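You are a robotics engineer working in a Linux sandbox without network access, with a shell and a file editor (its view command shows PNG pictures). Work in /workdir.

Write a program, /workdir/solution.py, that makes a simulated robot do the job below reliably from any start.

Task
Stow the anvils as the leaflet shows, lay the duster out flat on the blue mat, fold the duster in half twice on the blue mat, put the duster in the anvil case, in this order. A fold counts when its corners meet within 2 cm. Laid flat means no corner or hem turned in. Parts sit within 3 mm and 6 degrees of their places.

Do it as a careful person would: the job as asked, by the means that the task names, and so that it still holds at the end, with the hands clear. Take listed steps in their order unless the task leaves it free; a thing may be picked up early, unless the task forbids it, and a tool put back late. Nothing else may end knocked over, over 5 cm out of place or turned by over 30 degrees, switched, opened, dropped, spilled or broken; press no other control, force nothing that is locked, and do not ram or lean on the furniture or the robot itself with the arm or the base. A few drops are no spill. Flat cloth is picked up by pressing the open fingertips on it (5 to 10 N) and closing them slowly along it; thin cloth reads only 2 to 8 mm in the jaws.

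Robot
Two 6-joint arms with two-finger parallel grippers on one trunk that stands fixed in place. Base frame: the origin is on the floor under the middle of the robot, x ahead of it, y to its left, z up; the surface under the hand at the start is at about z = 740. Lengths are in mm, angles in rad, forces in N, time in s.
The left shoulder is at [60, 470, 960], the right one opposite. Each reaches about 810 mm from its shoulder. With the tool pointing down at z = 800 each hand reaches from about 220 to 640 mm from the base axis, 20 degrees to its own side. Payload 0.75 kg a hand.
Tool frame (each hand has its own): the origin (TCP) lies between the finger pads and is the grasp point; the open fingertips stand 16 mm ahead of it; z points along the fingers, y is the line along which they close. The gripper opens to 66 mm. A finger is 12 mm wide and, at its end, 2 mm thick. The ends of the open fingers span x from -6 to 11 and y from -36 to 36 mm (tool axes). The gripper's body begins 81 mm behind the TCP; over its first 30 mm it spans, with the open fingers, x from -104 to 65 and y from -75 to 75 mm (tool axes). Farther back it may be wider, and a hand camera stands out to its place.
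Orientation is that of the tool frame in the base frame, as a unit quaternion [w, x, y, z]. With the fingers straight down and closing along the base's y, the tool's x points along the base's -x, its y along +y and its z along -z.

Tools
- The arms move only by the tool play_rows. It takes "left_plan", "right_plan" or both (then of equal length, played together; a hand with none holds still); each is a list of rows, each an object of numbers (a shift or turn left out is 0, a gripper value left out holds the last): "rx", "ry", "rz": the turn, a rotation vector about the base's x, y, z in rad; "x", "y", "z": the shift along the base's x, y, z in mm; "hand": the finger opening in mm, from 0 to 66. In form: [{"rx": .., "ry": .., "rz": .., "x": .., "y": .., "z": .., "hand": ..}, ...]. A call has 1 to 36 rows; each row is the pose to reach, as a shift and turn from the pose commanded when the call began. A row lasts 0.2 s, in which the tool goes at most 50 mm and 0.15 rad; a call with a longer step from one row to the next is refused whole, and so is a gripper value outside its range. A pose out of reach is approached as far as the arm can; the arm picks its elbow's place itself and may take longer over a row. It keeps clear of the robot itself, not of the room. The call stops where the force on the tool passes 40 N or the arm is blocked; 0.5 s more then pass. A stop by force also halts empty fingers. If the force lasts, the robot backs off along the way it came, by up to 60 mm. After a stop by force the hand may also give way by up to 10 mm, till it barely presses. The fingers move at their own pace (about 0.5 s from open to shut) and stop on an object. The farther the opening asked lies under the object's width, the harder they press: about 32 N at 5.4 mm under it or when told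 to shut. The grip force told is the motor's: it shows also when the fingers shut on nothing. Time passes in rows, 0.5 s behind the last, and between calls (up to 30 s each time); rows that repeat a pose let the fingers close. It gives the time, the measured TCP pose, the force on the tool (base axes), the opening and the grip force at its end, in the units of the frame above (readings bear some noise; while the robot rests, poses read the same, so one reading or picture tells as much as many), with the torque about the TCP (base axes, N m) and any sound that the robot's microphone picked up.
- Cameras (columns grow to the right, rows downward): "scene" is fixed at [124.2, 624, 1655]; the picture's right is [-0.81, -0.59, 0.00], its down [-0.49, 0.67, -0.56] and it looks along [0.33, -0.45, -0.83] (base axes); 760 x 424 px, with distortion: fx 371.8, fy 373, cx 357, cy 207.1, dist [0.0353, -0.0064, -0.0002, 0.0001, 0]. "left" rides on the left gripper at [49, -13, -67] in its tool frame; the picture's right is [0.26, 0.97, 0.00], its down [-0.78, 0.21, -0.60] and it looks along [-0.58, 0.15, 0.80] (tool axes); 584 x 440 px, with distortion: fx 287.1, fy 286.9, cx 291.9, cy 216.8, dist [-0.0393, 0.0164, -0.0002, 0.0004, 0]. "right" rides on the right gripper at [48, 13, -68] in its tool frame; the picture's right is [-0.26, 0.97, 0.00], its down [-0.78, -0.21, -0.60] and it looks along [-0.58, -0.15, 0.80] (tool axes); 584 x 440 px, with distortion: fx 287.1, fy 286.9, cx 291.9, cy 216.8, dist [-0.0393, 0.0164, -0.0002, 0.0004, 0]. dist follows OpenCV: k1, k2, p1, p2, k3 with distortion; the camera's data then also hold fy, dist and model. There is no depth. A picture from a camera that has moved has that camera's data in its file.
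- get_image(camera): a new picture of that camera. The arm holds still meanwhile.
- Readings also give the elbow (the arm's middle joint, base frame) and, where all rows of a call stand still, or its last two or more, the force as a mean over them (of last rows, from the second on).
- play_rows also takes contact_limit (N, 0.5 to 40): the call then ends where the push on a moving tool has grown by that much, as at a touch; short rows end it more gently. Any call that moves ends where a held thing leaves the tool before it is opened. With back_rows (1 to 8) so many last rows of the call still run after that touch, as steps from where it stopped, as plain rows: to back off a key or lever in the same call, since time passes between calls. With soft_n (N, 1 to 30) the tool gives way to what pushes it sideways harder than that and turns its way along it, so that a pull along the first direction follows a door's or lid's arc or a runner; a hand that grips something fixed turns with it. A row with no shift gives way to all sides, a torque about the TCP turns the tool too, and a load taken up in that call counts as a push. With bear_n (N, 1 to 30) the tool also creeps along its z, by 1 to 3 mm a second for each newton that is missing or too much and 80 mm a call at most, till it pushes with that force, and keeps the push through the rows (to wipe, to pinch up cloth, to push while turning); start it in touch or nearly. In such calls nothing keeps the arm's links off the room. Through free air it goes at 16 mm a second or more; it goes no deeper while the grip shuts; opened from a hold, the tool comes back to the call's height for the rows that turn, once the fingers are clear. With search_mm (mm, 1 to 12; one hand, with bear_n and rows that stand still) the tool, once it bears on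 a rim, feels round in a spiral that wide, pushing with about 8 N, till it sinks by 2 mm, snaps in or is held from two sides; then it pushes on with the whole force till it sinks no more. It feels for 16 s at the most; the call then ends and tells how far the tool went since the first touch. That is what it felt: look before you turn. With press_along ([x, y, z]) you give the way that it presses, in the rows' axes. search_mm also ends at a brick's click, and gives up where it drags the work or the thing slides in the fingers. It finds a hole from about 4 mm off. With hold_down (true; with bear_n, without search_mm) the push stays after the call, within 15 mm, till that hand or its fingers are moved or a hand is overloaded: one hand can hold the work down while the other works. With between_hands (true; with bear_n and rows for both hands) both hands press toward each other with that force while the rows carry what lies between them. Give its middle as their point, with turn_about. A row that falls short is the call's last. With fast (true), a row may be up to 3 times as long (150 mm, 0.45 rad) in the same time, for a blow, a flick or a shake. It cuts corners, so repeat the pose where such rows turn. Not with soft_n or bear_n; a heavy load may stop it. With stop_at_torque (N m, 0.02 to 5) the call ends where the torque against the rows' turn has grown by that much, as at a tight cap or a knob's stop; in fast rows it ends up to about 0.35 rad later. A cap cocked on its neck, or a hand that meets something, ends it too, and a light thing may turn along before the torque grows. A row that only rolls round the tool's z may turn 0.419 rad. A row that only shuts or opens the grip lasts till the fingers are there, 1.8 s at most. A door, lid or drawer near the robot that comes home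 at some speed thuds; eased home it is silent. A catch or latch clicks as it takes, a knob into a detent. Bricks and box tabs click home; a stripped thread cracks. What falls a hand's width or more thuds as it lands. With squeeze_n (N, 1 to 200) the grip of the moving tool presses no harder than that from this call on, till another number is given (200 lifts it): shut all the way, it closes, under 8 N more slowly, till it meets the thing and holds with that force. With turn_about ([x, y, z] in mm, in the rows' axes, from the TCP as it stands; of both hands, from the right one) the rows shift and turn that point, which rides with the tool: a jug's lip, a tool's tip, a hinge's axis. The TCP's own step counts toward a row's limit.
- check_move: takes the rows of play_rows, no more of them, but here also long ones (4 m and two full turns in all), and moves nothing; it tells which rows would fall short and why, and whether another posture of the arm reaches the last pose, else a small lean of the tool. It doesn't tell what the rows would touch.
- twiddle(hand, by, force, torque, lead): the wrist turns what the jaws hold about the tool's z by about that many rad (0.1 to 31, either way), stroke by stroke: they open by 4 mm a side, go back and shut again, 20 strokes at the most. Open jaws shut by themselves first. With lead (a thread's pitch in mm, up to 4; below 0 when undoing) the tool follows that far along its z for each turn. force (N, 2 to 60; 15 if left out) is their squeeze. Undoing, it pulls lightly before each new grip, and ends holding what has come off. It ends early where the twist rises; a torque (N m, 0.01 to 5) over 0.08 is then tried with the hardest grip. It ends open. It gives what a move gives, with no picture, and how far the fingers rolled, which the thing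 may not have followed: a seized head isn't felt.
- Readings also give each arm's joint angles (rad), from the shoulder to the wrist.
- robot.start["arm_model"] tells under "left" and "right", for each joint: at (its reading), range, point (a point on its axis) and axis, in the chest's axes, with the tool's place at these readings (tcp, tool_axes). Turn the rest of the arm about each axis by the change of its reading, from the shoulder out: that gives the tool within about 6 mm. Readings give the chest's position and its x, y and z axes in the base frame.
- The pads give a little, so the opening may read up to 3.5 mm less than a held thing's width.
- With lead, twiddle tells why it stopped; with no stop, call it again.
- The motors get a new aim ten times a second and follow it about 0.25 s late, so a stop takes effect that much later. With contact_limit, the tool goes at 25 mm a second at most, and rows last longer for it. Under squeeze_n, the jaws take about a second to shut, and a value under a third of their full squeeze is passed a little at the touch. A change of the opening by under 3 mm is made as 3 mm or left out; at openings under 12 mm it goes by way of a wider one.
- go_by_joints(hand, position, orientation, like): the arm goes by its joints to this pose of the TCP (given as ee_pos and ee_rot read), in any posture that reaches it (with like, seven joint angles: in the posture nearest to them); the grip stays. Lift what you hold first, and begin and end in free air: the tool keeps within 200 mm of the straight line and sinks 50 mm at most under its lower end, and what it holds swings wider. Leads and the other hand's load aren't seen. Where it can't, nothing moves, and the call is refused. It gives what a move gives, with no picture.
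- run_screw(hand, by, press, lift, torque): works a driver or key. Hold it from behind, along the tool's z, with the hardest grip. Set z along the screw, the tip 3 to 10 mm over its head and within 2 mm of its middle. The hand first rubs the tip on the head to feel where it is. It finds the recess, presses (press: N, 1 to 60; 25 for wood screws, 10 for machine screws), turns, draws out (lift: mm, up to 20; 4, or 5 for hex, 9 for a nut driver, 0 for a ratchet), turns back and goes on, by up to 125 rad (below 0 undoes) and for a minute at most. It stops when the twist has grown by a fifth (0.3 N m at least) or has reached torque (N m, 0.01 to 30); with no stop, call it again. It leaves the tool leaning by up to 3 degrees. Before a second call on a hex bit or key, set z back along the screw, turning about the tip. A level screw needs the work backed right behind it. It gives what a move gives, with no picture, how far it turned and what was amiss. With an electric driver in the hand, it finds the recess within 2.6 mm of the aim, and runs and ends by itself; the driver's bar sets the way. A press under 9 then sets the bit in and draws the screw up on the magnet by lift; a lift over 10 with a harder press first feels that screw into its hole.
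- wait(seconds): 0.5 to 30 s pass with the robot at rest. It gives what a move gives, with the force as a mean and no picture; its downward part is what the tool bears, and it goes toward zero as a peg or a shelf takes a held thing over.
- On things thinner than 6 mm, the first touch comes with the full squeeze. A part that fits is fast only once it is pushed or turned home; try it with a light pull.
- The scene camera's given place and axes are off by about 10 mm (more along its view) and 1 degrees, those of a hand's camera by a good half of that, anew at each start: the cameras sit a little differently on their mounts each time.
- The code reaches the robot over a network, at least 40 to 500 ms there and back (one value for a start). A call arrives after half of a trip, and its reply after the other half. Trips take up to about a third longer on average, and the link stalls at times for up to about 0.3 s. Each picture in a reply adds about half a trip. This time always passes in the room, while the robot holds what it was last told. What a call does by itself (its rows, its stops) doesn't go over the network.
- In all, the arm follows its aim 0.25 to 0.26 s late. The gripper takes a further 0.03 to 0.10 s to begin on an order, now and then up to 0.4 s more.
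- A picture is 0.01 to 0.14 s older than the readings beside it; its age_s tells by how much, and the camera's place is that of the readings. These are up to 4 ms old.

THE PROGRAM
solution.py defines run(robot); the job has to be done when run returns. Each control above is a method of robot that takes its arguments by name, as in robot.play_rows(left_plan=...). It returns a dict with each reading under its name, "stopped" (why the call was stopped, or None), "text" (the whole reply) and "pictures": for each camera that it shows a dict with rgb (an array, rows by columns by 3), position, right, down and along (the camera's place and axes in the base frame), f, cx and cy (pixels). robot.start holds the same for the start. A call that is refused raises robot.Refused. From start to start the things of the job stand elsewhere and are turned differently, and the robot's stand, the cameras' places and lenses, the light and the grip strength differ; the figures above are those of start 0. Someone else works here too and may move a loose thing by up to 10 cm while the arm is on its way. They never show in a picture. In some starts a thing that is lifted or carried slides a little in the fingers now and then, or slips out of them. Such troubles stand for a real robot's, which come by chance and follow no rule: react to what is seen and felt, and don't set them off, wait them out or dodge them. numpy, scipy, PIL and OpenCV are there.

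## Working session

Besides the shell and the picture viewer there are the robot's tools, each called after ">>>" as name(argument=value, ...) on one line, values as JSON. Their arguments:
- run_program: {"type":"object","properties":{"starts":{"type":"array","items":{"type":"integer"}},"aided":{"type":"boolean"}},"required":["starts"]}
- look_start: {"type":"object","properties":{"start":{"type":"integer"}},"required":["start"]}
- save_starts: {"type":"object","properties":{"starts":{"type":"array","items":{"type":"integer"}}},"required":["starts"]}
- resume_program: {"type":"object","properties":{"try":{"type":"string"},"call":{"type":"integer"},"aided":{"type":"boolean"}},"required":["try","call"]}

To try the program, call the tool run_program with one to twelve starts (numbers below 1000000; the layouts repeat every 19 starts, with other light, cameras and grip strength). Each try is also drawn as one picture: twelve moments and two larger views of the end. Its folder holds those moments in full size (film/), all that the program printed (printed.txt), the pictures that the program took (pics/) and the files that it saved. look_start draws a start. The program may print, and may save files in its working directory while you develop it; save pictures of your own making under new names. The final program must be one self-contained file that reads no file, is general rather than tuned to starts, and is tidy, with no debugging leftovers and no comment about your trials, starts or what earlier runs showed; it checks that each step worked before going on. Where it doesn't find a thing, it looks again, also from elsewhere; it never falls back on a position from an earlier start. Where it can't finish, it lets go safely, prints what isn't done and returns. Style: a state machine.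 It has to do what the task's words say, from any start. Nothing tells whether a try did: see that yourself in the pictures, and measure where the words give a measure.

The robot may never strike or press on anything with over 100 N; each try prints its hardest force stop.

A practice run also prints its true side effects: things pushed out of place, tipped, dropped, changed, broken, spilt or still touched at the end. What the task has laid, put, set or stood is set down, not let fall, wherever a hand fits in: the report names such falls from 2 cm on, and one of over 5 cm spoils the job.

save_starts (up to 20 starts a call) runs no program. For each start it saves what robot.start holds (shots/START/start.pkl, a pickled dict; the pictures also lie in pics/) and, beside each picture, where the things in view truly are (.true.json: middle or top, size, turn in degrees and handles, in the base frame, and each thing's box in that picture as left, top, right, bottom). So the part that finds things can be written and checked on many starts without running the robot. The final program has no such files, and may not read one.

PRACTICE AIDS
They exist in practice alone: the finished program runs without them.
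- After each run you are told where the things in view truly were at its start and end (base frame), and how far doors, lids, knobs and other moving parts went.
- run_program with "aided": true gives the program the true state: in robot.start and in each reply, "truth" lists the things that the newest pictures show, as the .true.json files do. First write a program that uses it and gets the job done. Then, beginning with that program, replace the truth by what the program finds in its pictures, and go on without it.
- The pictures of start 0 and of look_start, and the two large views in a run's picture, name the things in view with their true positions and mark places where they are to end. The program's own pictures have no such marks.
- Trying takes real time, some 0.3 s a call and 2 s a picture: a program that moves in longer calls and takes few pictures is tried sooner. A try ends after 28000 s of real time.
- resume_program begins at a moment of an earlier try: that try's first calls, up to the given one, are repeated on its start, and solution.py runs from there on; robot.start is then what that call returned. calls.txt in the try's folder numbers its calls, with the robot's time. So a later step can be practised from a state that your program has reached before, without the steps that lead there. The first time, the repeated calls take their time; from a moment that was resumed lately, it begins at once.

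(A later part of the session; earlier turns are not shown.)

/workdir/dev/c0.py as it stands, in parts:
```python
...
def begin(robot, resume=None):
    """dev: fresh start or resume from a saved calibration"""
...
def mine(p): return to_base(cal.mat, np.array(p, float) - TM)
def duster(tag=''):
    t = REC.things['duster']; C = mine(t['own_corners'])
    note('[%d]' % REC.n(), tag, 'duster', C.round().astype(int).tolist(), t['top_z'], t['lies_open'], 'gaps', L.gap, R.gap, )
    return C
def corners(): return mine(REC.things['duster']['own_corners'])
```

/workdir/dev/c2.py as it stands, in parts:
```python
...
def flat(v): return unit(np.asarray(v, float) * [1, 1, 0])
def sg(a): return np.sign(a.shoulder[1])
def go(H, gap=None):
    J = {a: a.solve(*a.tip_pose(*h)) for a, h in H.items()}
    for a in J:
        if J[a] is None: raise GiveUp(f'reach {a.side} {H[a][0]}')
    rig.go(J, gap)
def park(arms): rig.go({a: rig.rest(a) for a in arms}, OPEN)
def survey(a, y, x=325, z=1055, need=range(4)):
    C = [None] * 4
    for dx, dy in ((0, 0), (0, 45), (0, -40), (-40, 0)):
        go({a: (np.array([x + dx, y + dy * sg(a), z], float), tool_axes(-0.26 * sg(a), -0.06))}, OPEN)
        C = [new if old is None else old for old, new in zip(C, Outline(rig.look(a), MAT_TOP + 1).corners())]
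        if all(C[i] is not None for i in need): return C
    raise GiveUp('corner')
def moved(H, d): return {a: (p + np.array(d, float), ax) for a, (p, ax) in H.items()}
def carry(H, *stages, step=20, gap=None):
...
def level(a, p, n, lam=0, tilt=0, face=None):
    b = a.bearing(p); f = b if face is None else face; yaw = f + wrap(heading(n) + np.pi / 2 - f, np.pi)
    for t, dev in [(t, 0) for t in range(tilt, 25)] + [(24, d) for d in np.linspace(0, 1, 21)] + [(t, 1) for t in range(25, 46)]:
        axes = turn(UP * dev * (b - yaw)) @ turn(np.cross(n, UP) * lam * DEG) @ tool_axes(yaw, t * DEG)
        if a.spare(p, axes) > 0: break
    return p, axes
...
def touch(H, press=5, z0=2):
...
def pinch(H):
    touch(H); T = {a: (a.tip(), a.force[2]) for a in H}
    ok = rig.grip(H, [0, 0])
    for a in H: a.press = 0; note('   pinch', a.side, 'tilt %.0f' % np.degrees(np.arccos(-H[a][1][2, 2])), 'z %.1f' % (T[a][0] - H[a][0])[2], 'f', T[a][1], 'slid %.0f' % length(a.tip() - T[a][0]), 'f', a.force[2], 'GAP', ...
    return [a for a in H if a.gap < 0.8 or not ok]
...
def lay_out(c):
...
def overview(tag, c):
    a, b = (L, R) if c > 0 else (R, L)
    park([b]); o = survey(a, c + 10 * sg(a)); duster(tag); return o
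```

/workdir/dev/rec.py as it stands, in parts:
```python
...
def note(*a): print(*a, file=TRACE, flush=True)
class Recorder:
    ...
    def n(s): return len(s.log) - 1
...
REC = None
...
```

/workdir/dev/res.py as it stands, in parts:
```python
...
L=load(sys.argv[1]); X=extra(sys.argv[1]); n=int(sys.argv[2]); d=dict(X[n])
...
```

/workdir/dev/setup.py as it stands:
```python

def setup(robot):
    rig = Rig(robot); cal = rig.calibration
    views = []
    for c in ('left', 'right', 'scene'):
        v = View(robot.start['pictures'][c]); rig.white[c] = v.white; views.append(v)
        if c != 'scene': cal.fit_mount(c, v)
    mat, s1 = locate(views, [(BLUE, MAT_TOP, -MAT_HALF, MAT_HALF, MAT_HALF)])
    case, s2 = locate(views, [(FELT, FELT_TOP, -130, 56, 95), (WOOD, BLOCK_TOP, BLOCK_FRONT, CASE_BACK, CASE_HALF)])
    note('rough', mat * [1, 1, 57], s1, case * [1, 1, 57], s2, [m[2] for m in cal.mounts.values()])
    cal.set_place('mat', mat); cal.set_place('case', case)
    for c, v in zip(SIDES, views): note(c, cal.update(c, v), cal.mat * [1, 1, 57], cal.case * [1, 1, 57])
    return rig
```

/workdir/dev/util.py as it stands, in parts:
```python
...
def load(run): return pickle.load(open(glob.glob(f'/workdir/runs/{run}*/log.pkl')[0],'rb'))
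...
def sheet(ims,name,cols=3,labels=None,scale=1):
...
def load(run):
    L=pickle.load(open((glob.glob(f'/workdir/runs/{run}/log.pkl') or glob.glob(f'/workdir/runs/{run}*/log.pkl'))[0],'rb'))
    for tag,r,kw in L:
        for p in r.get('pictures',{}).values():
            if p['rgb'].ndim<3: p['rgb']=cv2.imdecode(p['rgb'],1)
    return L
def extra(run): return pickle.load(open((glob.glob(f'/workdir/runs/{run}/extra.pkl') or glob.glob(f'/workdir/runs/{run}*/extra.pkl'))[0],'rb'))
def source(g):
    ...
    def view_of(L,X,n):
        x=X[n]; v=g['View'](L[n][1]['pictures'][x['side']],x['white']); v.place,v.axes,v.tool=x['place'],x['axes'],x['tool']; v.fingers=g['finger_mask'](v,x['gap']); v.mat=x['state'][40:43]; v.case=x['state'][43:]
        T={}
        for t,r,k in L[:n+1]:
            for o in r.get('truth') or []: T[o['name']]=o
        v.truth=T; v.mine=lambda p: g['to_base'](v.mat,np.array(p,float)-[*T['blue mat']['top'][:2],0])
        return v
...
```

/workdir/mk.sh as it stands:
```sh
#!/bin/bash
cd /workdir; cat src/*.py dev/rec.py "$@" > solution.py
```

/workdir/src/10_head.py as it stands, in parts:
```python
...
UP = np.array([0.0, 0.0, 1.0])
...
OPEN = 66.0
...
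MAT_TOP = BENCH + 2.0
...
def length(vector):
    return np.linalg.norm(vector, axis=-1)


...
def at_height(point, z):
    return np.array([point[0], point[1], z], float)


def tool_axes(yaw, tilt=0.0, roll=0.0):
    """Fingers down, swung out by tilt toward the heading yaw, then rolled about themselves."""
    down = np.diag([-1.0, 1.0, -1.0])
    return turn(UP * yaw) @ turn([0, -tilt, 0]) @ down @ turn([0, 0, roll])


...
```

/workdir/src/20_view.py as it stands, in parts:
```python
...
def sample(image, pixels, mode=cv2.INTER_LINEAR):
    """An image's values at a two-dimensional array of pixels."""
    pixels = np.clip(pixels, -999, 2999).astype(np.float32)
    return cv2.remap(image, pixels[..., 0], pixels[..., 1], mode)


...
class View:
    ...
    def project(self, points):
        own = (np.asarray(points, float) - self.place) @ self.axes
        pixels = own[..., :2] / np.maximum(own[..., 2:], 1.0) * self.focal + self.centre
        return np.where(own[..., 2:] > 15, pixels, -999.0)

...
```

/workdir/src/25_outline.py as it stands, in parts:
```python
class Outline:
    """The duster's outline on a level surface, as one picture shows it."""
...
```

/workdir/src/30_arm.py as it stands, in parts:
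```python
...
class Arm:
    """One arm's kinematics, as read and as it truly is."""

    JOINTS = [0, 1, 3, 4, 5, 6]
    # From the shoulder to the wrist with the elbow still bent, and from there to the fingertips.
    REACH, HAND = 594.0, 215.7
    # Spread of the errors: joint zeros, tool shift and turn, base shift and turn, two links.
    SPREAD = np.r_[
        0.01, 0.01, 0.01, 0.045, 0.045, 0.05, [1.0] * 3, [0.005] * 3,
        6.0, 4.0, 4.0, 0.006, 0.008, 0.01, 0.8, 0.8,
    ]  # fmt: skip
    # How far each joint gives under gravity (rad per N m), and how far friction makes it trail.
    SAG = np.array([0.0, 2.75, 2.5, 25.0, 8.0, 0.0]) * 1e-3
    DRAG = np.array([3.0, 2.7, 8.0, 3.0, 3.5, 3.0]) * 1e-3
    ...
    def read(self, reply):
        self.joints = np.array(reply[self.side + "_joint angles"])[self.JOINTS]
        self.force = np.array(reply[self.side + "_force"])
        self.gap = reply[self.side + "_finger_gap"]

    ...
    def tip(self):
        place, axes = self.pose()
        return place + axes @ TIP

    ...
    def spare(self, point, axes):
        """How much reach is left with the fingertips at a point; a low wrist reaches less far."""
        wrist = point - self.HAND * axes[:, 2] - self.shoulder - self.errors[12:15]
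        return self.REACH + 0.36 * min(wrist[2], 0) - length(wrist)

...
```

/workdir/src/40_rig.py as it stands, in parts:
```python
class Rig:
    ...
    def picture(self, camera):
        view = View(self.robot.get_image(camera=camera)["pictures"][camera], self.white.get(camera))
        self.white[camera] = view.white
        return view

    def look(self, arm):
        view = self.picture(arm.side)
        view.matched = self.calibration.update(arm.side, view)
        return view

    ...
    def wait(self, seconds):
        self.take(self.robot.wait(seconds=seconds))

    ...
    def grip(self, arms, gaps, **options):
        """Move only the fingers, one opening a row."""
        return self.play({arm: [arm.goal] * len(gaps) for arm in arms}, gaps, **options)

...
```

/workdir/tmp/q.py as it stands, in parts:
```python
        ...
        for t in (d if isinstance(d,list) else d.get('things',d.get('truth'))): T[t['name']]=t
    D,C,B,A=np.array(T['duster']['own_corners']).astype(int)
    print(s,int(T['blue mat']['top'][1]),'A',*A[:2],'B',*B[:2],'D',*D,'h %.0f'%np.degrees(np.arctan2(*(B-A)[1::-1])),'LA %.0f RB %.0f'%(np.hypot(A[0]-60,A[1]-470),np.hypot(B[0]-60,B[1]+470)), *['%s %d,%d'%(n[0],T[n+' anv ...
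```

```bash
cd /workdir; ls runs | tail -20; ls runs/020*; cat tr.sh show.py last.py zoom.py crop.py dev/util.py dev/res.py; ./tr.sh 020 | cut -c1-220 | head -150
```

```text
015_start5
016_start0
016_start10
016_start16
016_start7
017_start0
017_start12
017_start13
017_start7
018_start0
018_start13
018_start7
019_start0
019_start12
019_start3
019_start7
020_start0
020_start12
020_start3
020_start7
runs/020_start0:
calls.txt
extra.pkl
film
film.png
log.pkl
pics
printed.txt
solution.py
trace.txt

runs/020_start12:
calls.txt
extra.pkl
film
film.png
log.pkl
pics
printed.txt
solution.py
trace.txt

runs/020_start3:
calls.txt
extra.pkl
film
film.png
log.pkl
pics
printed.txt
solution.py
trace.txt

runs/020_start7:
calls.txt
extra.pkl
film
film.png
log.pkl
pics
printed.txt
solution.py
trace.txt
#!/bin/bash
for d in runs/$1*; do echo "== $d"; tail -n +${2:-4} $d/trace.txt | awk '/^Traceback/{t=1} t&&/^  /{if(/^  File/)l=$0; next} /^Traceback/{next} {if(t&&l){print l; l=""} print}' | sed 's/duster //; s/, /,/g; s/\. \+/ /g; s/\.\]/]/g; s/\[ \+/[/g; s/  \+/ /g' | cut -c1-${3:-170}; done
import sys; sys.path.insert(0,'/workdir/dev')
from util import *
# show.py scale cols run[:from[:to[:cam]]] ...
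ims=[];lab=[]
for a in sys.argv[3:]:
    a=a.split(':'); L=load(a[0])
    if len(a)>1 and ',' in a[1]: sel=[int(x) for x in a[1].split(',') if x]
    else: sel=range(int(a[1]) if len(a)>1 else 1,min(len(L),int(a[2])+1 if len(a)>2 else 9999))
    for n in sel:
        for c,p in L[n][1].get('pictures',{}).items():
            if len(a)>3 and c!=a[3]: continue
            im=p['rgb']
            if c=='scene':
                X=np.array([450,0,800])-p['position']; u=p['cx']+p['f']*(X@p['right'])/(X@p['along']); v=p['cy']+p['f']*(X@p['down'])/(X@p['along']); s=p['f']/(X@p['along'])*1.6
                im=cv2.warpAffine(im,np.array([[s,0,u-292*s],[0,s,v-220*s]]),(584,440),flags=cv2.WARP_INVERSE_MAP|cv2.INTER_CUBIC)
            ims.append(im); lab.append(f"{a[0].split('start')[-1]}:{n}{c[0]}")
sheet(ims,'/workdir/tmp/a.png',int(sys.argv[2]),lab,float(sys.argv[1]))
import sys; sys.path.insert(0,'/workdir/dev')
from util import *
# last.py run scale indices
ims=[];lab=[];idx=[int(x) for x in sys.argv[3].split(',')]
for d in sorted(glob.glob(f'/workdir/runs/{sys.argv[1]}*')):
    L=load(d.split('/')[-1]); P=[(n,c,p) for n,(t,r,k) in enumerate(L) for c,p in r.get('pictures',{}).items() if c!='scene']
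    for i in idx:
        n,c,p=P[max(i,-len(P))]; ims.append(p['rgb']); lab.append(f"{d.split('start')[-1]}:{n}{c[0]}")
sheet(ims,'/workdir/tmp/a.png',int(sys.argv[4]) if len(sys.argv)>4 else len(idx),lab,float(sys.argv[2]))
import sys; sys.path.insert(0,'/workdir/dev')
from util import *
# zoom.py run size cols start:n ...
ims=[];lab=[];S=int(sys.argv[2]);Ls={}
for a in sys.argv[4:]:
    s,ns=a.split(':')
    L=load(f'{sys.argv[1]}_start{s}')
    for n in ns.split(','):
        im=list(L[int(n)][1]['pictures'].values())[0]['rgb']; f=im.astype(float)+4
        m=(f[...,2]/f[...,1]<0.5)&(f[...,1]>70)&(f[...,0]/f[...,1]<1.35)
        k,l,st,_=cv2.connectedComponentsWithStats(m.astype(np.uint8)); x,y,w,h,_=st[1+st[1:,4].argmax()]
        sc=max(w,h*1.25)*1.12/S
        ims.append(cv2.warpAffine(im,np.array([[sc,0,x+w/2-S/2*sc],[0,sc,y+h/2-S*0.4*sc]]),(S,int(S*.8)),flags=cv2.WARP_INVERSE_MAP|cv2.INTER_CUBIC)); lab.append(f'{s}:{n}')
sheet(ims,'/workdir/tmp/a.png',int(sys.argv[3]),lab)
import sys; sys.path.insert(0,'/workdir/dev')
from util import *
# crop.py scale cols w h run:n:x:y ...
ims=[];lab=[];w,h=int(sys.argv[3]),int(sys.argv[4])
for a in sys.argv[5:]:
    r,n,x,y=a.split(':'); im=[list(x[1]['pictures'].values())[0]['rgb'] for x in load(r)[int(n):] if x[1].get('pictures')][0]
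    ims.append(cv2.getRectSubPix(im,(w,h),(int(x),int(y)))); lab.append(r.split('start')[-1]+':'+n)
sheet(ims,'/workdir/tmp/a.png',int(sys.argv[2]),lab,float(sys.argv[1]))
import pickle,cv2,numpy as np,glob,json,sys
def load(run): return pickle.load(open(glob.glob(f'/workdir/runs/{run}*/log.pkl')[0],'rb'))
def pics(log,cam=None):
    out=[]
    for tag,r,cmd in log:
        for c,p in r.get('pictures',{}).items():
            if cam in(None,c): out.append((tag,c,p,r))
    return out
def sheet(ims,name,cols=3,labels=None,scale=1):
    ims=[cv2.resize(np.ascontiguousarray(i),None,fx=scale,fy=scale,interpolation=cv2.INTER_CUBIC if scale>1 else cv2.INTER_AREA) for i in ims]
    h=max(i.shape[0] for i in ims); w=max(i.shape[1] for i in ims)
    rows=(len(ims)+cols-1)//cols
    S=np.zeros((rows*h,cols*w,3),np.uint8)
    for k,i in enumerate(ims):
        if i.ndim==2: i=np.dstack([i]*3)
        y,x=k//cols*h,k%cols*w
        S[y:y+i.shape[0],x:x+i.shape[1]]=i[:,:,::-1]
        cv2.putText(S,str(labels[k] if labels else k),(x+5,y+18),0,0.55,(255,0,255),2)
    cv2.imwrite(name,S)
def load(run):
    L=pickle.load(open((glob.glob(f'/workdir/runs/{run}/log.pkl') or glob.glob(f'/workdir/runs/{run}*/log.pkl'))[0],'rb'))
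    for tag,r,kw in L:
        for p in r.get('pictures',{}).values():
            if p['rgb'].ndim<3: p['rgb']=cv2.imdecode(p['rgb'],1)
    return L
def extra(run): return pickle.load(open((glob.glob(f'/workdir/runs/{run}/extra.pkl') or glob.glob(f'/workdir/runs/{run}*/extra.pkl'))[0],'rb'))
def source(g):
    exec(''.join(open(f).read() for f in sorted(glob.glob('/workdir/src/*.py'))),g)
    np.set_printoptions(precision=1,suppress=True,linewidth=200)
    def view_of(L,X,n):
        x=X[n]; v=g['View'](L[n][1]['pictures'][x['side']],x['white']); v.place,v.axes,v.tool=x['place'],x['axes'],x['tool']; v.fingers=g['finger_mask'](v,x['gap']); v.mat=x['state'][40:43]; v.case=x['state'][43:]
        T={}
        for t,r,k in L[:n+1]:
            for o in r.get('truth') or []: T[o['name']]=o
        v.truth=T; v.mine=lambda p: g['to_base'](v.mat,np.array(p,float)-[*T['blue mat']['top'][:2],0])
        return v
    g['view_of']=view_of

import os
if os.path.exists('/workdir/tmp/a.png'): os.remove('/workdir/tmp/a.png')
import sys,base64,zlib; sys.path.insert(0,'/workdir/dev')
from util import *
L=load(sys.argv[1]); X=extra(sys.argv[1]); n=int(sys.argv[2]); d=dict(X[n])
st=dict(X.get('start') or L[0][1]); st.pop('pictures',None); d['start']=st
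d['white']={**X.get('white',{}),**{x['side']:x['white'] for k,x in X.items() if isinstance(k,int)}}
open('/workdir/tmp/resume.py','w').write('\nimport base64, zlib\nRESUME = pickle.loads(zlib.decompress(base64.b64decode(%r)))\n'%base64.b64encode(zlib.compress(pickle.dumps(d))))
== runs/020_start0
{'dside': 60,'side': 18,'two': (50,6,4.5)}
[13] start [[302,-338,741],[572,-420,742],[659,-151,743],[391,-68,743]] 744.0 1.0 gaps 65.9 65.9
 look 15 right [2.4 0.2 0 ] None
 pinch right tilt 2 z 0.3 f 8.6 slid 3 f 10.4 GAP 2.7
[23] dragged [[273,-311,741],[554,-326,742],[571,-43,743],[299,-28,743]] 754.0 1.0 gaps 65.9 65.9
 File "solution.py",line 774,in go
<run_path>.GiveUp: the arms are in each other's way

== runs/020_start12
{'dside': 60,'side': 18,'two': (50,6,4.5)}
[13] start [[337,-555,741],[619,-557,742],[626,-274,743],[344,-271,743]] 744.0 1.0 gaps 66.0 66.0
 look 15 right [1.3 -0.9 0 ] None
 pinch right tilt 2 z 1.2 f 13.4 slid 6 f 12.9 GAP 3.1
[23] dragged [[226,-340,740],[498,-414,742],[573,-141,743],[309,-70,743]] 751.0 1.0 gaps 66.0 66.0
 File "solution.py",line 796,in follow
<run_path>.GiveUp: a pose is out of the right arm's reach

== runs/020_start3
{'dside': 60,'side': 18,'two': (50,6,4.5)}
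[13] start [[468,-398,723],[725,-288,742],[614,-27,743],[357,-141,741]] 744.0 1.0 gaps 66.1 66.1
 look 15 right [-1.1 -0 2 ] None
 pinch right tilt 2 z 1.4 f 9.1 slid 5 f 11.2 GAP 1.8
[22] dragged [[401,-378,741],[660,-267,742],[549,-6,743],[296,-115,743]] 747.0 1.0 gaps 66.1 66.1
 [24] CLOSE {'arms': 7}
 look 25 left [0.5 0.3 0 ] None
 pinch left tilt 24 z 1.6 f 7.8 slid 1 f 9.1 GAP 1.4
 pinch right tilt 20 z 2.4 f 7.8 slid 3 f 6.6 GAP 2.1
 held corner from tip [-14 -16 8] [-2 14 -2]
 [32] CLOSE {'arms': -5}
 [32] play_rows ['left hand out of reach,approached as far as the arm can: row 6 (row 6: the arm would meet the other arm; short by 14.0 mm and 0.017 rad)']
 File "solution.py",line 857,in call
<run_path>.GiveUp: arms meet

== runs/020_start7
{'dside': 60,'side': 18,'two': (50,6,4.5)}
[13] start [[347,-492,708],[624,-464,742],[583,-184,743],[305,-228,743]] 744.0 1.0 gaps 66.1 66.1
 look 15 right [1.1 -1.6 0 ] None
 pinch right tilt 2 z 3.5 f 9.3 slid 3 f 11.1 GAP 4.0
[22] dragged [[232,-359,741],[507,-421,742],[571,-145,743],[301,-84,743]] 747.0 1.0 gaps 66.1 65.9
 pinch left tilt 13 z 3.0 f 8.9 slid 2 f 6.8 GAP 1.6
 pinch right tilt 3 z 1.0 f 11.4 slid 2 f 9.9 GAP 2.2
 held corner from tip [-0 -8 -3] [0 22 1]
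[36] released [[278,86,743],[294,-195,744],[572,-177,747],[554,81,743]] 755.0 1.0 gaps 65.7 66.1
 look 38 left [-1 9.8 0 ] [-2.7 7.1 0 ]
 pinch left tilt 17 z 1.9 f 10.4 slid 7 f 10.5 GAP 2.7
 pinch right tilt 4 z 0.7 f 10.1 slid 6 f 11.4 GAP 2.2
 no corner 46
 no corner 47
 down corner from tip [-1 -7 -0] [2 13 21]
 open miss [44 -23 12] [34 18 42]
 swept miss [-10 -21 6] [-13 6 2]
[57] fold 1 [[287,88,743],[304,-193,743],[291,-187,745],[277,67,749]] 757.0 0.54 gaps 65.7 66.1
 [62] CLOSE {'right platform': 5}
 pinch right tilt 20 z 2.1 f 7.7 slid 1 f 4.9 GAP 8.3
 pinch left tilt 9 z 2.0 f 10.5 slid 2 f 9.8 GAP 2.9
 [66] CLOSE {'right platform': 8}
 held bottom corner from tip [-27 -6 -42]
 held top corner from tip [-11 -17 2]
68 8.1 2.9
[69] mid [[322,32,752],[312,-106,744],[287,-100,745],[288,-9,814]] 832.0 0.33 gaps 2.9 8.1
 corner 70 [286.9 -101.1 744 ]
 corner 71 [439.5 -113.4 744 ]
 down miss [11 106 8] [-27 54 28] [-25 7 1]
 open miss [11 106 11] [-33 27 23] [-25 6 1]
 File "solution.py",line 796,in follow
<run_path>.GiveUp: a pose is out of the left arm's reach
```

View /workdir/start0/pics/000_scene.png

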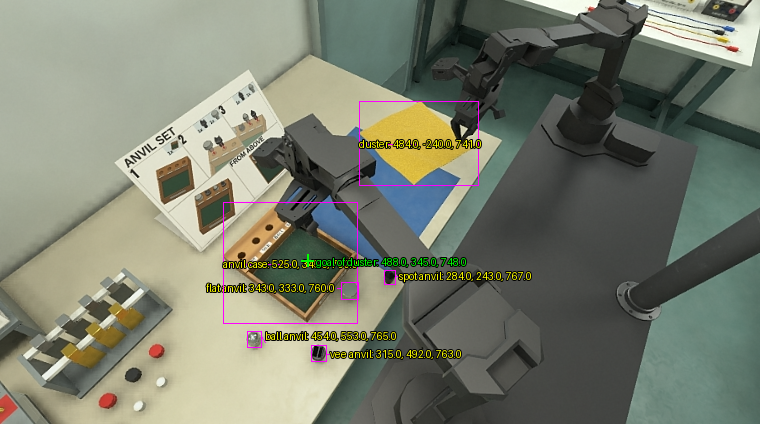

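```bash
cd /workdir; sed -i 's/REACH, HAND = 594.0, 215.7/REACH, HAND = 588.0, 215.7/; s/self.REACH + 0.36 \* min/self.REACH + 0.3 * min/' src/30_arm.py
cat > dev/e12.py <<'EOF'
def pairs(tag):
    C = corners(); D = cdist(C, C) + 999 * np.eye(4); note('   ', tag, 'corners', C.round().astype(int).tolist(), 'gaps', L.gap, R.gap)
def fold_once(c):
    FL, NL, NR, FR = overview('released', c)
    ey = flat(FL + NL - FR - NR); n = np.cross(UP, ey); o = VAR['o1']; ins = 18
    P = {L: at_height((FL + NL) / 2 - ins * ey, MAT_TOP + 1), R: at_height((FR + NR) / 2 + ins * ey, MAT_TOP + 1)}
    H = {a: level(a, P[a], n, 0, face=-sg(a) * np.pi / 2) for a in P}
    go(moved(H, UP * 60), o); pinch(H); rig.look(L); rig.look(R); pairs('pinched %d' % REC.n())
    w = length(P[L] - P[R]) / 2
    def both(x, z): return {a: (np.array([x, c + sg(a) * w, MAT_TOP + z]), tool_axes(-sg(a) * np.pi / 2)) for a in H}
    H = carry(H, moved(H, UP * 60), both(P[L][0], 160)); rig.picture('scene'); pairs('hanging %d' % REC.n())
    x0 = 335
    H = carry(H, both(x0, 150)); rig.wait(1)
    H = carry(H, both(x0 + 8, 120), both(x0 + 45, 70), both(x0 + 100, 28), both(x0 + 130, 8), step=12); rig.look(L); pairs('down %d' % REC.n())
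    rig.grip(H, [56]); pairs('open'); carry(H, moved(H, UP * 60))
def fold_twice(c):
    FL, NL, NR, FR = overview('fold 1', c)
    near, far = (R, L) if c < 0 else (L, R)
    ey = flat(FL + NL - FR - NR); ex = np.cross(ey, UP); o = VAR['o2']
    P = {near: at_height((NL + NR) / 2 + 22 * ex, MAT_TOP + 2), far: at_height((FL + FR) / 2 - 16 * ex, MAT_TOP + 2)}
    H = {near: level(near, P[near], ey, 0, tilt=20, face=0), far: level(far, P[far], ey, 0, tilt=-10, face=0)}
    go({near: moved(H, UP * 50)[near]}, o); go({far: moved(H, (50, 60 * sg(far), 110))[far]}, o); go({far: moved(H, UP * 50)[far]})
    pinch(H); H0 = H; rig.look(near); pairs('pinched %d' % REC.n())
    H = carry(H, moved(H, UP * 160)); rig.look(near); rig.picture('scene'); pairs('hanging %d' % REC.n())
    y0 = -65 - P[near][1]
    H = carry(H, moved(H0, (0, y0, 150))); rig.wait(1)
    H = carry(H, *[moved(H0, (0, y0 + d, z)) for d, z in ((8, 120), (45, 70), (100, 30), (130, 12))], step=12); rig.look(near); pairs('down %d' % REC.n())
    rig.grip(H, [56]); pairs('open'); H = carry(H, moved(H, UP * 60))
    go({far: moved(H, (30, 100 * sg(far), 70))[far]}, OPEN); park([far]); survey(near, 0, 340, 900, ()); duster('fold 2')
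def main(robot):
    global VAR
    begin(robot, globals().get('RESUME')); yc = cal.mat[1]; c = np.sign(yc) * max(abs(yc) - 41, 48)
    VAR = dict(dside=60, side=18, o1=44, o2=56); note(VAR)
    if 'RESUME' not in globals(): lay_out(c)
    fold_once(c); fold_twice(c)
EOF
python dev/res.py 020_start7 36; ./mk.sh tmp/resume.py dev/setup.py dev/c0.py dev/c2.py dev/e12.py; sed -n 33,40p runs/020_start7/calls.txt | cut -c1-150
```

```text
33 66.2 s play_rows
34 69.8 s play_rows
35 74.5 s play_rows
36 74.7 s get_image
37 78.7 s play_rows
38 79.0 s get_image
39 79.4 s get_image
40 82.0 s play_rows
```

>>> resume_program(try="020_start7", call=36, aided=true)

```text
start 7: the program ran to its end; ended at 141 s after 29 calls; force stops 0; side effects: ac cloth is still touched; picture: runs/021_start7/film.png
truly, at the start (base frame, mm): flat anvil middle [291.0, 264.0, 760.0], turned -109.0 degrees; vee anvil middle [445.0, 455.0, 763.0], turned -130.0 degrees; ball anvil middle [340.0, 328.0, 765.0], turned 49.0 degrees; spot anvil middle [307.0, 194.0, 767.0], turned -101.0 degrees; duster middle [468.0, -336.0, 740.0], its own corners [[348.0, -487.0, 708.0], [625.0, -459.0, 742.0], [584.0, -179.0, 743.0], [306.0, -224.0, 743.0]], 100% lying open; blue mat top [485.0, -25.0, 742.0], turned -90.0 degrees; anvil case top [488.0, 295.0, 748.0], turned -90.0 degrees; anvil case middle [525.0, 295.0, 760.0], turned -90.0 degrees; red terminal nut middle [620.0, 645.0, 751.0], turned 90.0 degrees; brass test panel middle [697.0, 630.0, 810.0], turned -90.0 degrees; end cap middle [560.0, 680.0, 749.0], turned 90.0 degrees
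truly, at the end (base frame, mm): vee anvil middle [445.0, 455.0, 763.0], turned -130.0 degrees; ball anvil middle [340.0, 328.0, 765.0], turned 49.0 degrees; duster middle [411.0, -44.0, 745.0], its own corners [[356.0, 109.0, 743.0], [339.0, -170.0, 750.0], [353.0, -190.0, 747.0], [342.0, 74.0, 751.0]], 54% lying open; blue mat top [485.0, -25.0, 742.0], turned -90.0 degrees; anvil case top [488.0, 295.0, 748.0], turned -90.0 degrees; anvil case middle [525.0, 295.0, 760.0], turned -90.0 degrees; leaflet middle [833.0, 222.0, 873.0], turned -75.0 degrees
^^^^^^^^^^
<run_path>.GiveUp: arms meet
```

```bash
cd /workdir; ./tr.sh 021 1; python show.py 0.8 3 021_start7
```

```text
== runs/021_start7
{'dside': 60,'side': 18,'o1': 44,'o2': 56}
[4] released [[278,86,743],[294,-195,744],[572,-177,747],[554,81,743]] 755.0 1.0 gaps 65.7 66.1
 pinch left tilt 0 z 1.9 f 9.7 slid 4 f 12.5 GAP 8.5
 pinch right tilt 0 z 1.2 f 11.5 slid 2 f 10.8 GAP 2.2
 pinched 11 corners [[293,87,743],[310,-194,744],[561,-181,746],[536,85,743]] gaps 8.5 2.2
 hanging 13 corners [[406,104,790],[399,-176,774],[407,-191,778],[408,71,770]] gaps 2.3 2.2
 down 17 corners [[354,106,743],[339,-175,751],[352,-194,746],[342,70,751]] gaps 2.3 2.2
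 open corners [[353,106,743],[338,-175,750],[352,-194,747],[342,70,751]] gaps 56.2 55.6
[24] fold 1 [[353,106,743],[338,-175,750],[352,-194,747],[341,70,751]] 762.0 0.53 gaps 66.1 65.5
 [29] CLOSE {'arms': -5}
 [29] play_rows ['right hand out of reach,approached as far as the arm can: row 29 (row 29: the arm would meet the other arm; short by 6.0 mm and 0.017 rad)']
 File "solution.py",line 857,in call
<run_path>.GiveUp: arms meet
```

View /workdir/tmp/a.png

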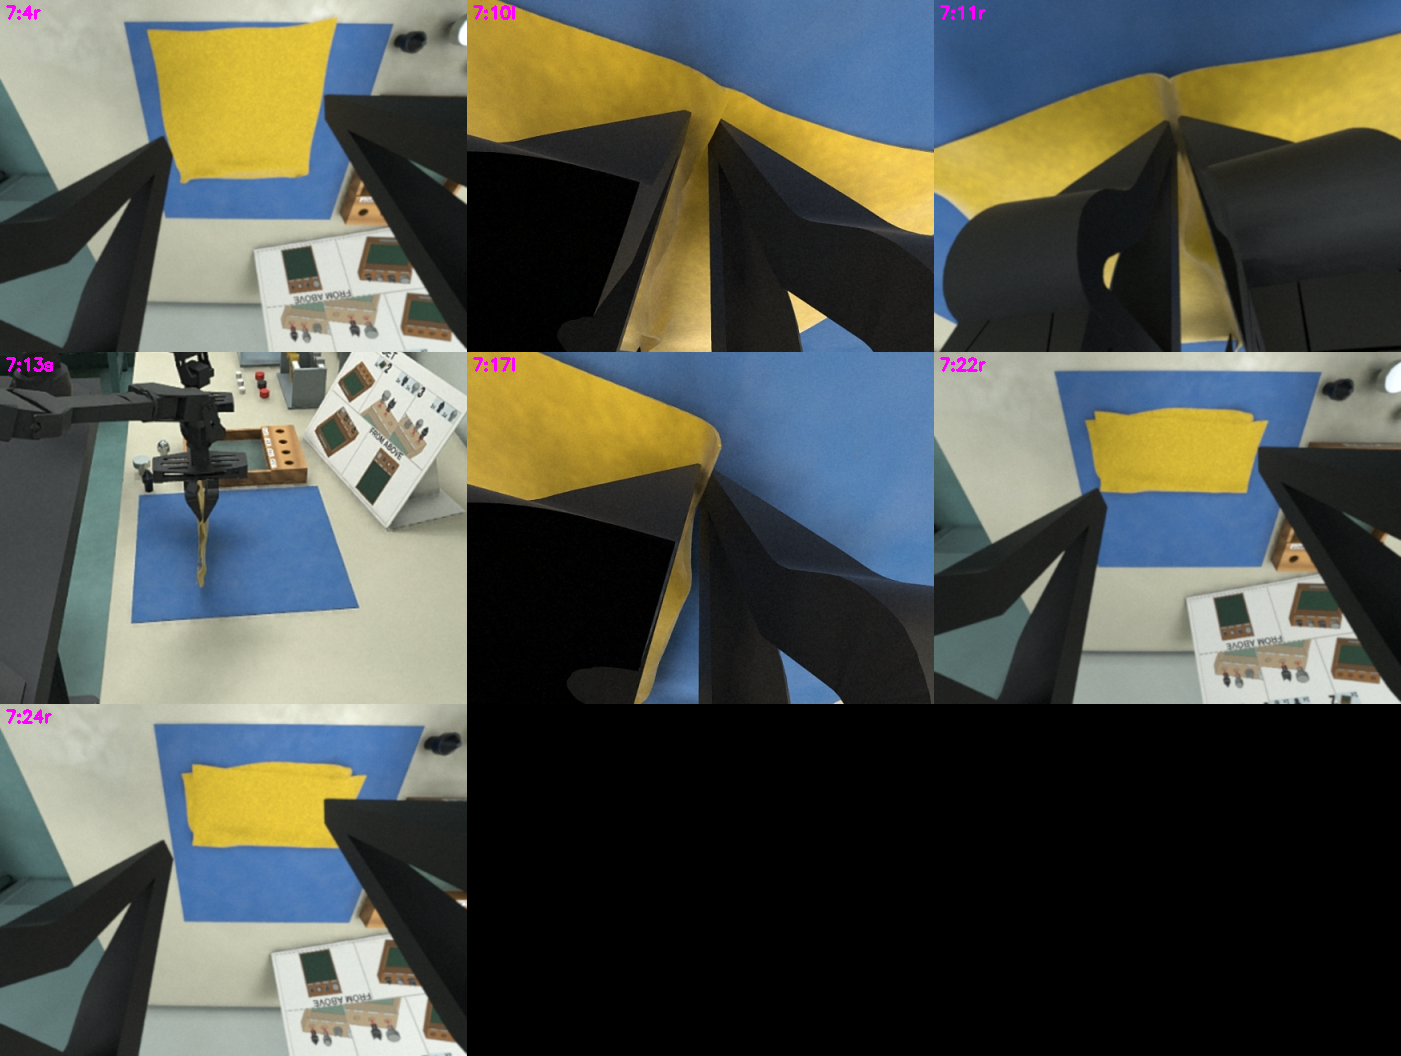

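```bash
cd /workdir; cat > top.py <<'EOF'
import sys; sys.path.insert(0,'/workdir/dev')
from util import *
source(globals())
# top.py span scale cols run:n,n ...   (top-down views, x up, y left)
ims=[];lab=[];S=float(sys.argv[1]);sc=float(sys.argv[2])
for a in sys.argv[4:]:
    r,ns=a.split(':')
    for d in sorted(glob.glob(f'/workdir/runs/{r}' if 'start' in r else f'/workdir/runs/{r}*')):
        d=d.split('/')[-1]; L=load(d); X=extra(d); keys=[k for k in X if isinstance(k,int)]
        for n in ns.split(','):
            if n.lstrip('-').isdigit(): n=int(n); n=keys[n] if n<0 else n
            else:
                import re
                m=re.findall(r'\[(\d+)\] '+n.replace('_',' '),open(f'/workdir/runs/{d}/trace.txt').read())
                if not m: continue
                n=max(k for k in keys if k<=int(m[-1]))
            v=view_of(L,X,n); o=Outline(v,744); C=v.mine(v.truth['duster']['own_corners']) if 'duster' in v.truth else np.zeros((0,3))
            c=(o.points.min(0)+o.points.max(0))/2 if o.area else v.tool[0]
            g=np.arange(S/2,-S/2,-1/sc); Y,Xx=np.meshgrid(g+c[1],g+c[0]); im=np.clip(sample(v.colour,v.project(np.dstack([Xx,Y,0*Y+744])),cv2.INTER_CUBIC)*215,0,255).astype(np.uint8)
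            for i,p in enumerate(C): cv2.circle(im,(int((S/2+c[1]-p[1])*sc),int((S/2+c[0]-p[0])*sc)),2,[(255,0,0),(0,160,0),(0,0,0),(255,0,255)][i],-1)
            ims.append(im); lab.append(f"{d.split('start')[-1]}:{n}")
sheet(ims,'/workdir/tmp/a.png',min(len(ims),int(sys.argv[3])),lab)
EOF
python top.py 360 1.5 3 020_start7:22,36 021_start7:24
```

```text
(no output)
```

View /workdir/tmp/a.png

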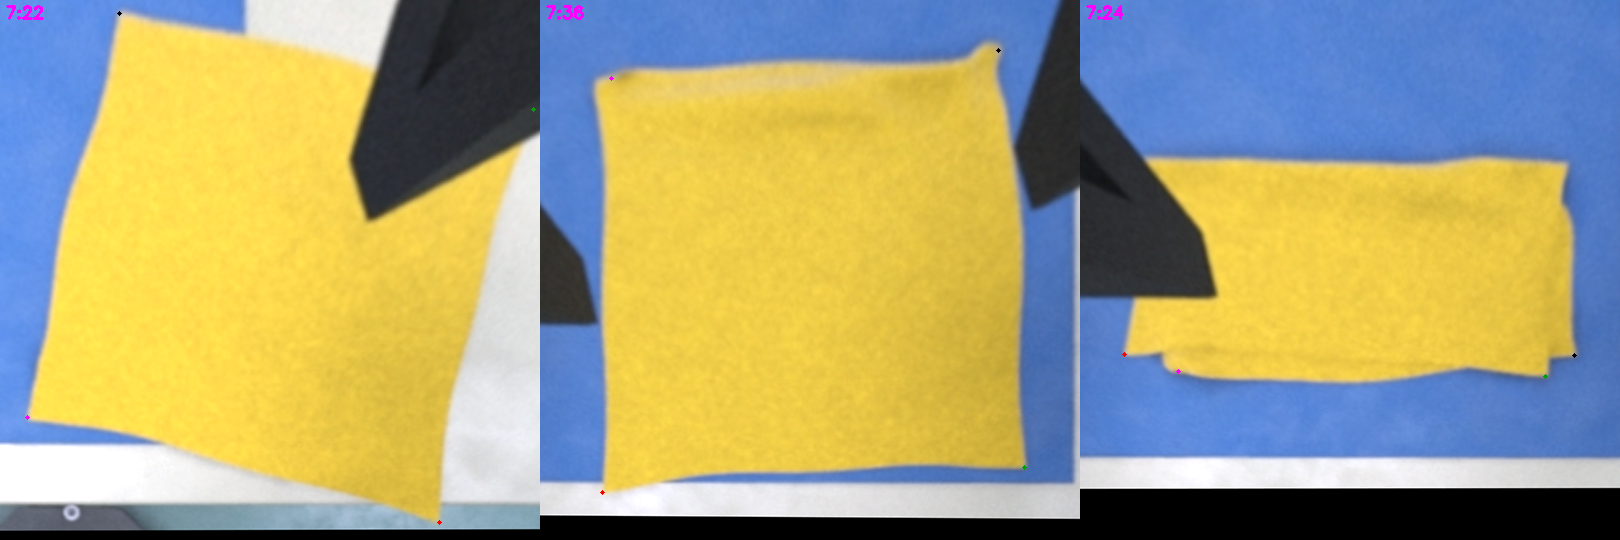

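```bash
cd /workdir; cat > dev/e13.py <<'EOF'
def main(robot):
    global VAR
    begin(robot, RESUME); yc = cal.mat[1]; c = np.sign(yc) * max(abs(yc) - 41, 48)
    VAR = dict(dside=60, side=18, o1=44, o2=56); note(VAR)
    FL, NL, NR, FR = overview('fold 1', c); C = corners()
    p = at_height(C[0] + (30, -45, 0), MAT_TOP + 3); q = at_height(C[1] + (30, 25, 0), MAT_TOP + 3)
    H = {L: (p, tool_axes(-1.0, 0.1)), R: (q, tool_axes(1.0, 0.1))}
    go(moved(H, UP * 50), 0); touch(H, 3); pairs('pressed'); note(L.force, R.force, L.tip() - p, R.tip() - q)
    G = {L: (p + (-10, -22, 0), H[L][1]), R: (q + (12, -20, 0), H[R][1])}
    carry(H, G, step=4); pairs('slid'); note(L.force, R.force, L.tip() - p, R.tip() - q)
    L.press = R.press = 0; carry(G, moved(G, UP * 50)); pairs('up')
    fold_twice(c)
EOF
sed -i 's/tilt=20, face=0), far: level(far, P\[far\], ey, 0, tilt=-10, face=0)}/tilt=24, face=0), far: level(far, P[far], ey, 0, tilt=-22, face=0)}/' dev/e12.py
python dev/res.py 021_start7 24; ./mk.sh tmp/resume.py dev/setup.py dev/c0.py dev/c2.py dev/e12.py dev/e13.py; grep -n get_image runs/021_start7/calls.txt | tail -4
```

```text
49:49 98.4 s get_image
53:53 107.5 s get_image
58:58 118.7 s get_image
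60:60 121.0 s get_image
```

>>> resume_program(try="021_start7", call=60, aided=true)

```text
start 7: the program ran to its end; ended at 169 s after 20 calls; force stops 0; side effects: ac cloth is still touched; picture: runs/022_start7/film.png
truly, at the start (base frame, mm): flat anvil middle [291.0, 264.0, 760.0], turned -109.0 degrees; vee anvil middle [445.0, 455.0, 763.0], turned -130.0 degrees; ball anvil middle [340.0, 328.0, 765.0], turned 49.0 degrees; spot anvil middle [307.0, 194.0, 767.0], turned -101.0 degrees; duster middle [468.0, -336.0, 740.0], its own corners [[348.0, -487.0, 708.0], [625.0, -459.0, 742.0], [584.0, -179.0, 743.0], [306.0, -224.0, 743.0]], 100% lying open; blue mat top [485.0, -25.0, 742.0], turned -90.0 degrees; anvil case top [488.0, 295.0, 748.0], turned -90.0 degrees; anvil case middle [525.0, 295.0, 760.0], turned -90.0 degrees; red terminal nut middle [620.0, 645.0, 751.0], turned 90.0 degrees; brass test panel middle [697.0, 630.0, 810.0], turned -90.0 degrees; end cap middle [560.0, 680.0, 749.0], turned 90.0 degrees
truly, at the end (base frame, mm): flat anvil middle [291.0, 264.0, 760.0], turned -109.0 degrees; vee anvil middle [445.0, 455.0, 763.0], turned -130.0 degrees; ball anvil middle [340.0, 328.0, 765.0], turned 49.0 degrees; spot anvil middle [307.0, 194.0, 767.0], turned -101.0 degrees; duster middle [414.0, -48.0, 744.0], its own corners [[350.0, 91.0, 746.0], [354.0, -182.0, 749.0], [353.0, -190.0, 745.0], [342.0, 74.0, 751.0]], 54% lying open; blue mat top [485.0, -25.0, 742.0], turned -90.0 degrees; anvil case top [488.0, 295.0, 748.0], turned -90.0 degrees; anvil case middle [525.0, 295.0, 760.0], turned -90.0 degrees
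^^^^^^^^^^
<run_path>.GiveUp: arms meet
```

```bash
cd /workdir; ./tr.sh 022 1; python show.py 0.7 4 022_start7:4
```

```text
== runs/022_start7
{'dside': 60,'side': 18,'o1': 44,'o2': 56}
[6] fold 1 [[352,106,743],[338,-175,750],[352,-194,747],[341,70,751]] 762.0 0.53 gaps 66.1 65.5
 pressed corners [[352,105,743],[338,-174,748],[352,-194,747],[341,70,751]] gaps 0.0 0.0
[-4.4 6.2 7.4] [-0.7 -1.2 6.1] [-3.9 3.1 0.7] [-1 -1.1 1.5]
 slid corners [[355,80,755],[350,-190,749],[352,-195,747],[341,70,751]] gaps 0.0 0.0
[-6.6 10.2 5 ] [4.5 5.1 -4.1] [-7.7 -18.7 1 ] [10.4 -17.2 1.5]
 up corners [[342,84,751],[351,-189,750],[352,-194,745],[341,70,751]] gaps 0.0 0.0
[15] fold 1 [[342,84,751],[351,-189,750],[352,-194,745],[341,70,751]] 757.0 0.52 gaps 66.1 66.1
 [20] CLOSE {'arms': -7}
 [20] play_rows ['right hand out of reach,approached as far as the arm can: row 35 (row 35: the arm would meet the other arm; short by 10.0 mm and 0.017 rad)']
 File "solution.py",line 857,in call
<run_path>.GiveUp: arms meet
```

View /workdir/tmp/a.png

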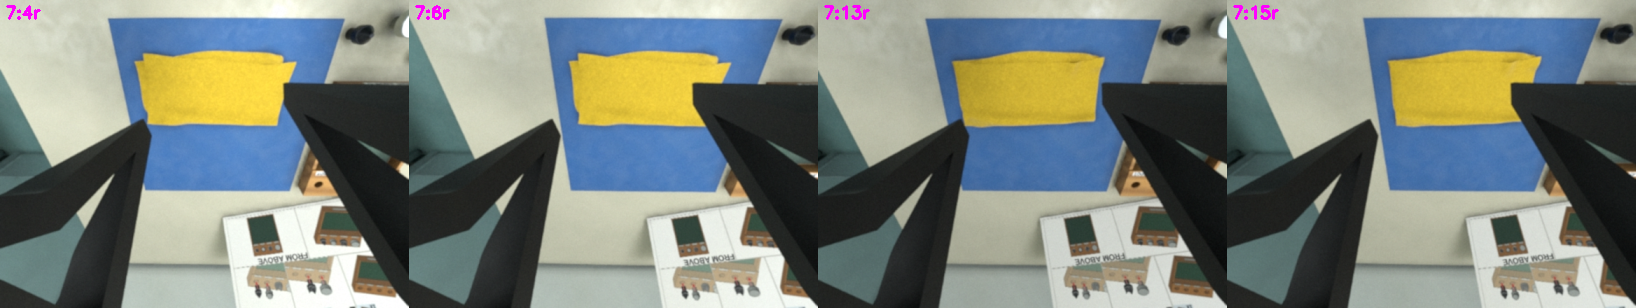

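```bash
cd /workdir; cat > tmp/lay.py <<'EOF'
import json,glob,numpy as np,cv2
im=np.full((4*330,5*400,3),255,np.uint8)
for s in range(19):
    T={}
    for k in (s,s+19):
      for f in glob.glob(f'shots/{k}/pics/*.true.json'):
        d=json.load(open(f)); d=d if isinstance(d,list) else d.get('things',d)
        for o in d: T[o['name']]=o
    yc=T['blue mat']['top'][1]; C=np.array(T['duster']['own_corners']); e=C[2]-C[3]
    print(s,yc,(C-[0,yc,0]).astype(int).tolist(),round(np.degrees(np.arctan2(e[1],e[0]))))
    P=lambda p:np.int32([[s%5*400+200-(q[1]-yc)*0.33,s//5*330+320-q[0]*0.33] for q in p])
    cv2.polylines(im,[P([(285,yc-200),(685,yc-200),(685,yc+200),(285,yc+200)])],1,(255,0,0)); cv2.polylines(im,[P(C)],1,(0,150,200),2)
    cv2.polylines(im,[P([(255,yc+600),(255,yc-450),(850,yc-450)])],0,(0,0,0)); cv2.polylines(im,[P([(387,yc+216),(663,yc+216),(663,yc+424),(387,yc+424)])],1,(0,60,120))
    for y in (-470,470): cv2.circle(im,tuple(P([(60,y)])[0].tolist()),5,(0,0,255),-1)
    for n in ('flat','vee','ball','spot'):
        p=T[n+' anvil']['centre']; cv2.circle(im,tuple(P([p])[0].tolist()),6,(0,120,0),1); cv2.putText(im,n[0],tuple((P([p])[0]+[6,0]).tolist()),0,0.4,(0,0,0))
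    cv2.putText(im,f'{s} {yc}',(s%5*400+5,s//5*330+40),0,0.6,(0,0,0))
cv2.imwrite('tmp/a.png',im)
EOF
python tmp/lay.py
```

```text
0 25.0 [[300, -361, 741], [569, -445, 742], [658, -176, 743], [390, -92, 743]] -17
1 -25.0 [[356, -444, 668], [636, -445, 688], [619, -207, 741], [338, -230, 741]] 5
2 -25.0 [[395, -453, 727], [673, -449, 687], [713, -212, 741], [434, -177, 743]] -7
3 75.0 [[472, -471, 723], [729, -361, 742], [618, -100, 743], [361, -214, 741]] 24
4 -25.0 [[322, -450, 722], [598, -445, 666], [658, -237, 741], [381, -182, 744]] -11
5 -125.0 [[284, -420, 741], [565, -415, 742], [565, -131, 743], [284, -136, 743]] 1
6 -125.0 [[336, -366, 741], [600, -462, 734], [702, -199, 741], [439, -102, 743]] -20
7 -25.0 [[348, -462, 708], [625, -434, 742], [584, -154, 743], [306, -199, 743]] 9
8 -125.0 [[441, -451, 667], [709, -433, 742], [630, -161, 743], [361, -245, 741]] 17
9 -25.0 [[287, -451, 734], [566, -456, 705], [597, -196, 744], [317, -170, 743]] -5
10 -25.0 [[395, -415, 741], [674, -378, 742], [641, -96, 743], [362, -133, 743]] 8
11 25.0 [[270, -451, 729], [547, -448, 675], [602, -227, 741], [325, -177, 743]] -10
12 -125.0 [[334, -429, 741], [616, -431, 742], [623, -148, 743], [341, -145, 743]] -1
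13 -75.0 [[354, -445, 733], [618, -444, 637], [718, -277, 741], [452, -182, 745]] -20
14 -125.0 [[365, -386, 741], [629, -462, 703], [732, -219, 741], [468, -122, 743]] -20
15 -25.0 [[254, -365, 741], [523, -450, 741], [613, -181, 743], [344, -96, 743]] -18
16 -25.0 [[316, -403, 741], [594, -450, 741], [645, -171, 743], [368, -124, 743]] -10
17 -25.0 [[318, -446, 713], [590, -443, 644], [664, -261, 741], [390, -194, 744]] -14
18 -25.0 [[270, -392, 741], [524, -450, 670], [649, -255, 741], [393, -136, 743]] -25
```

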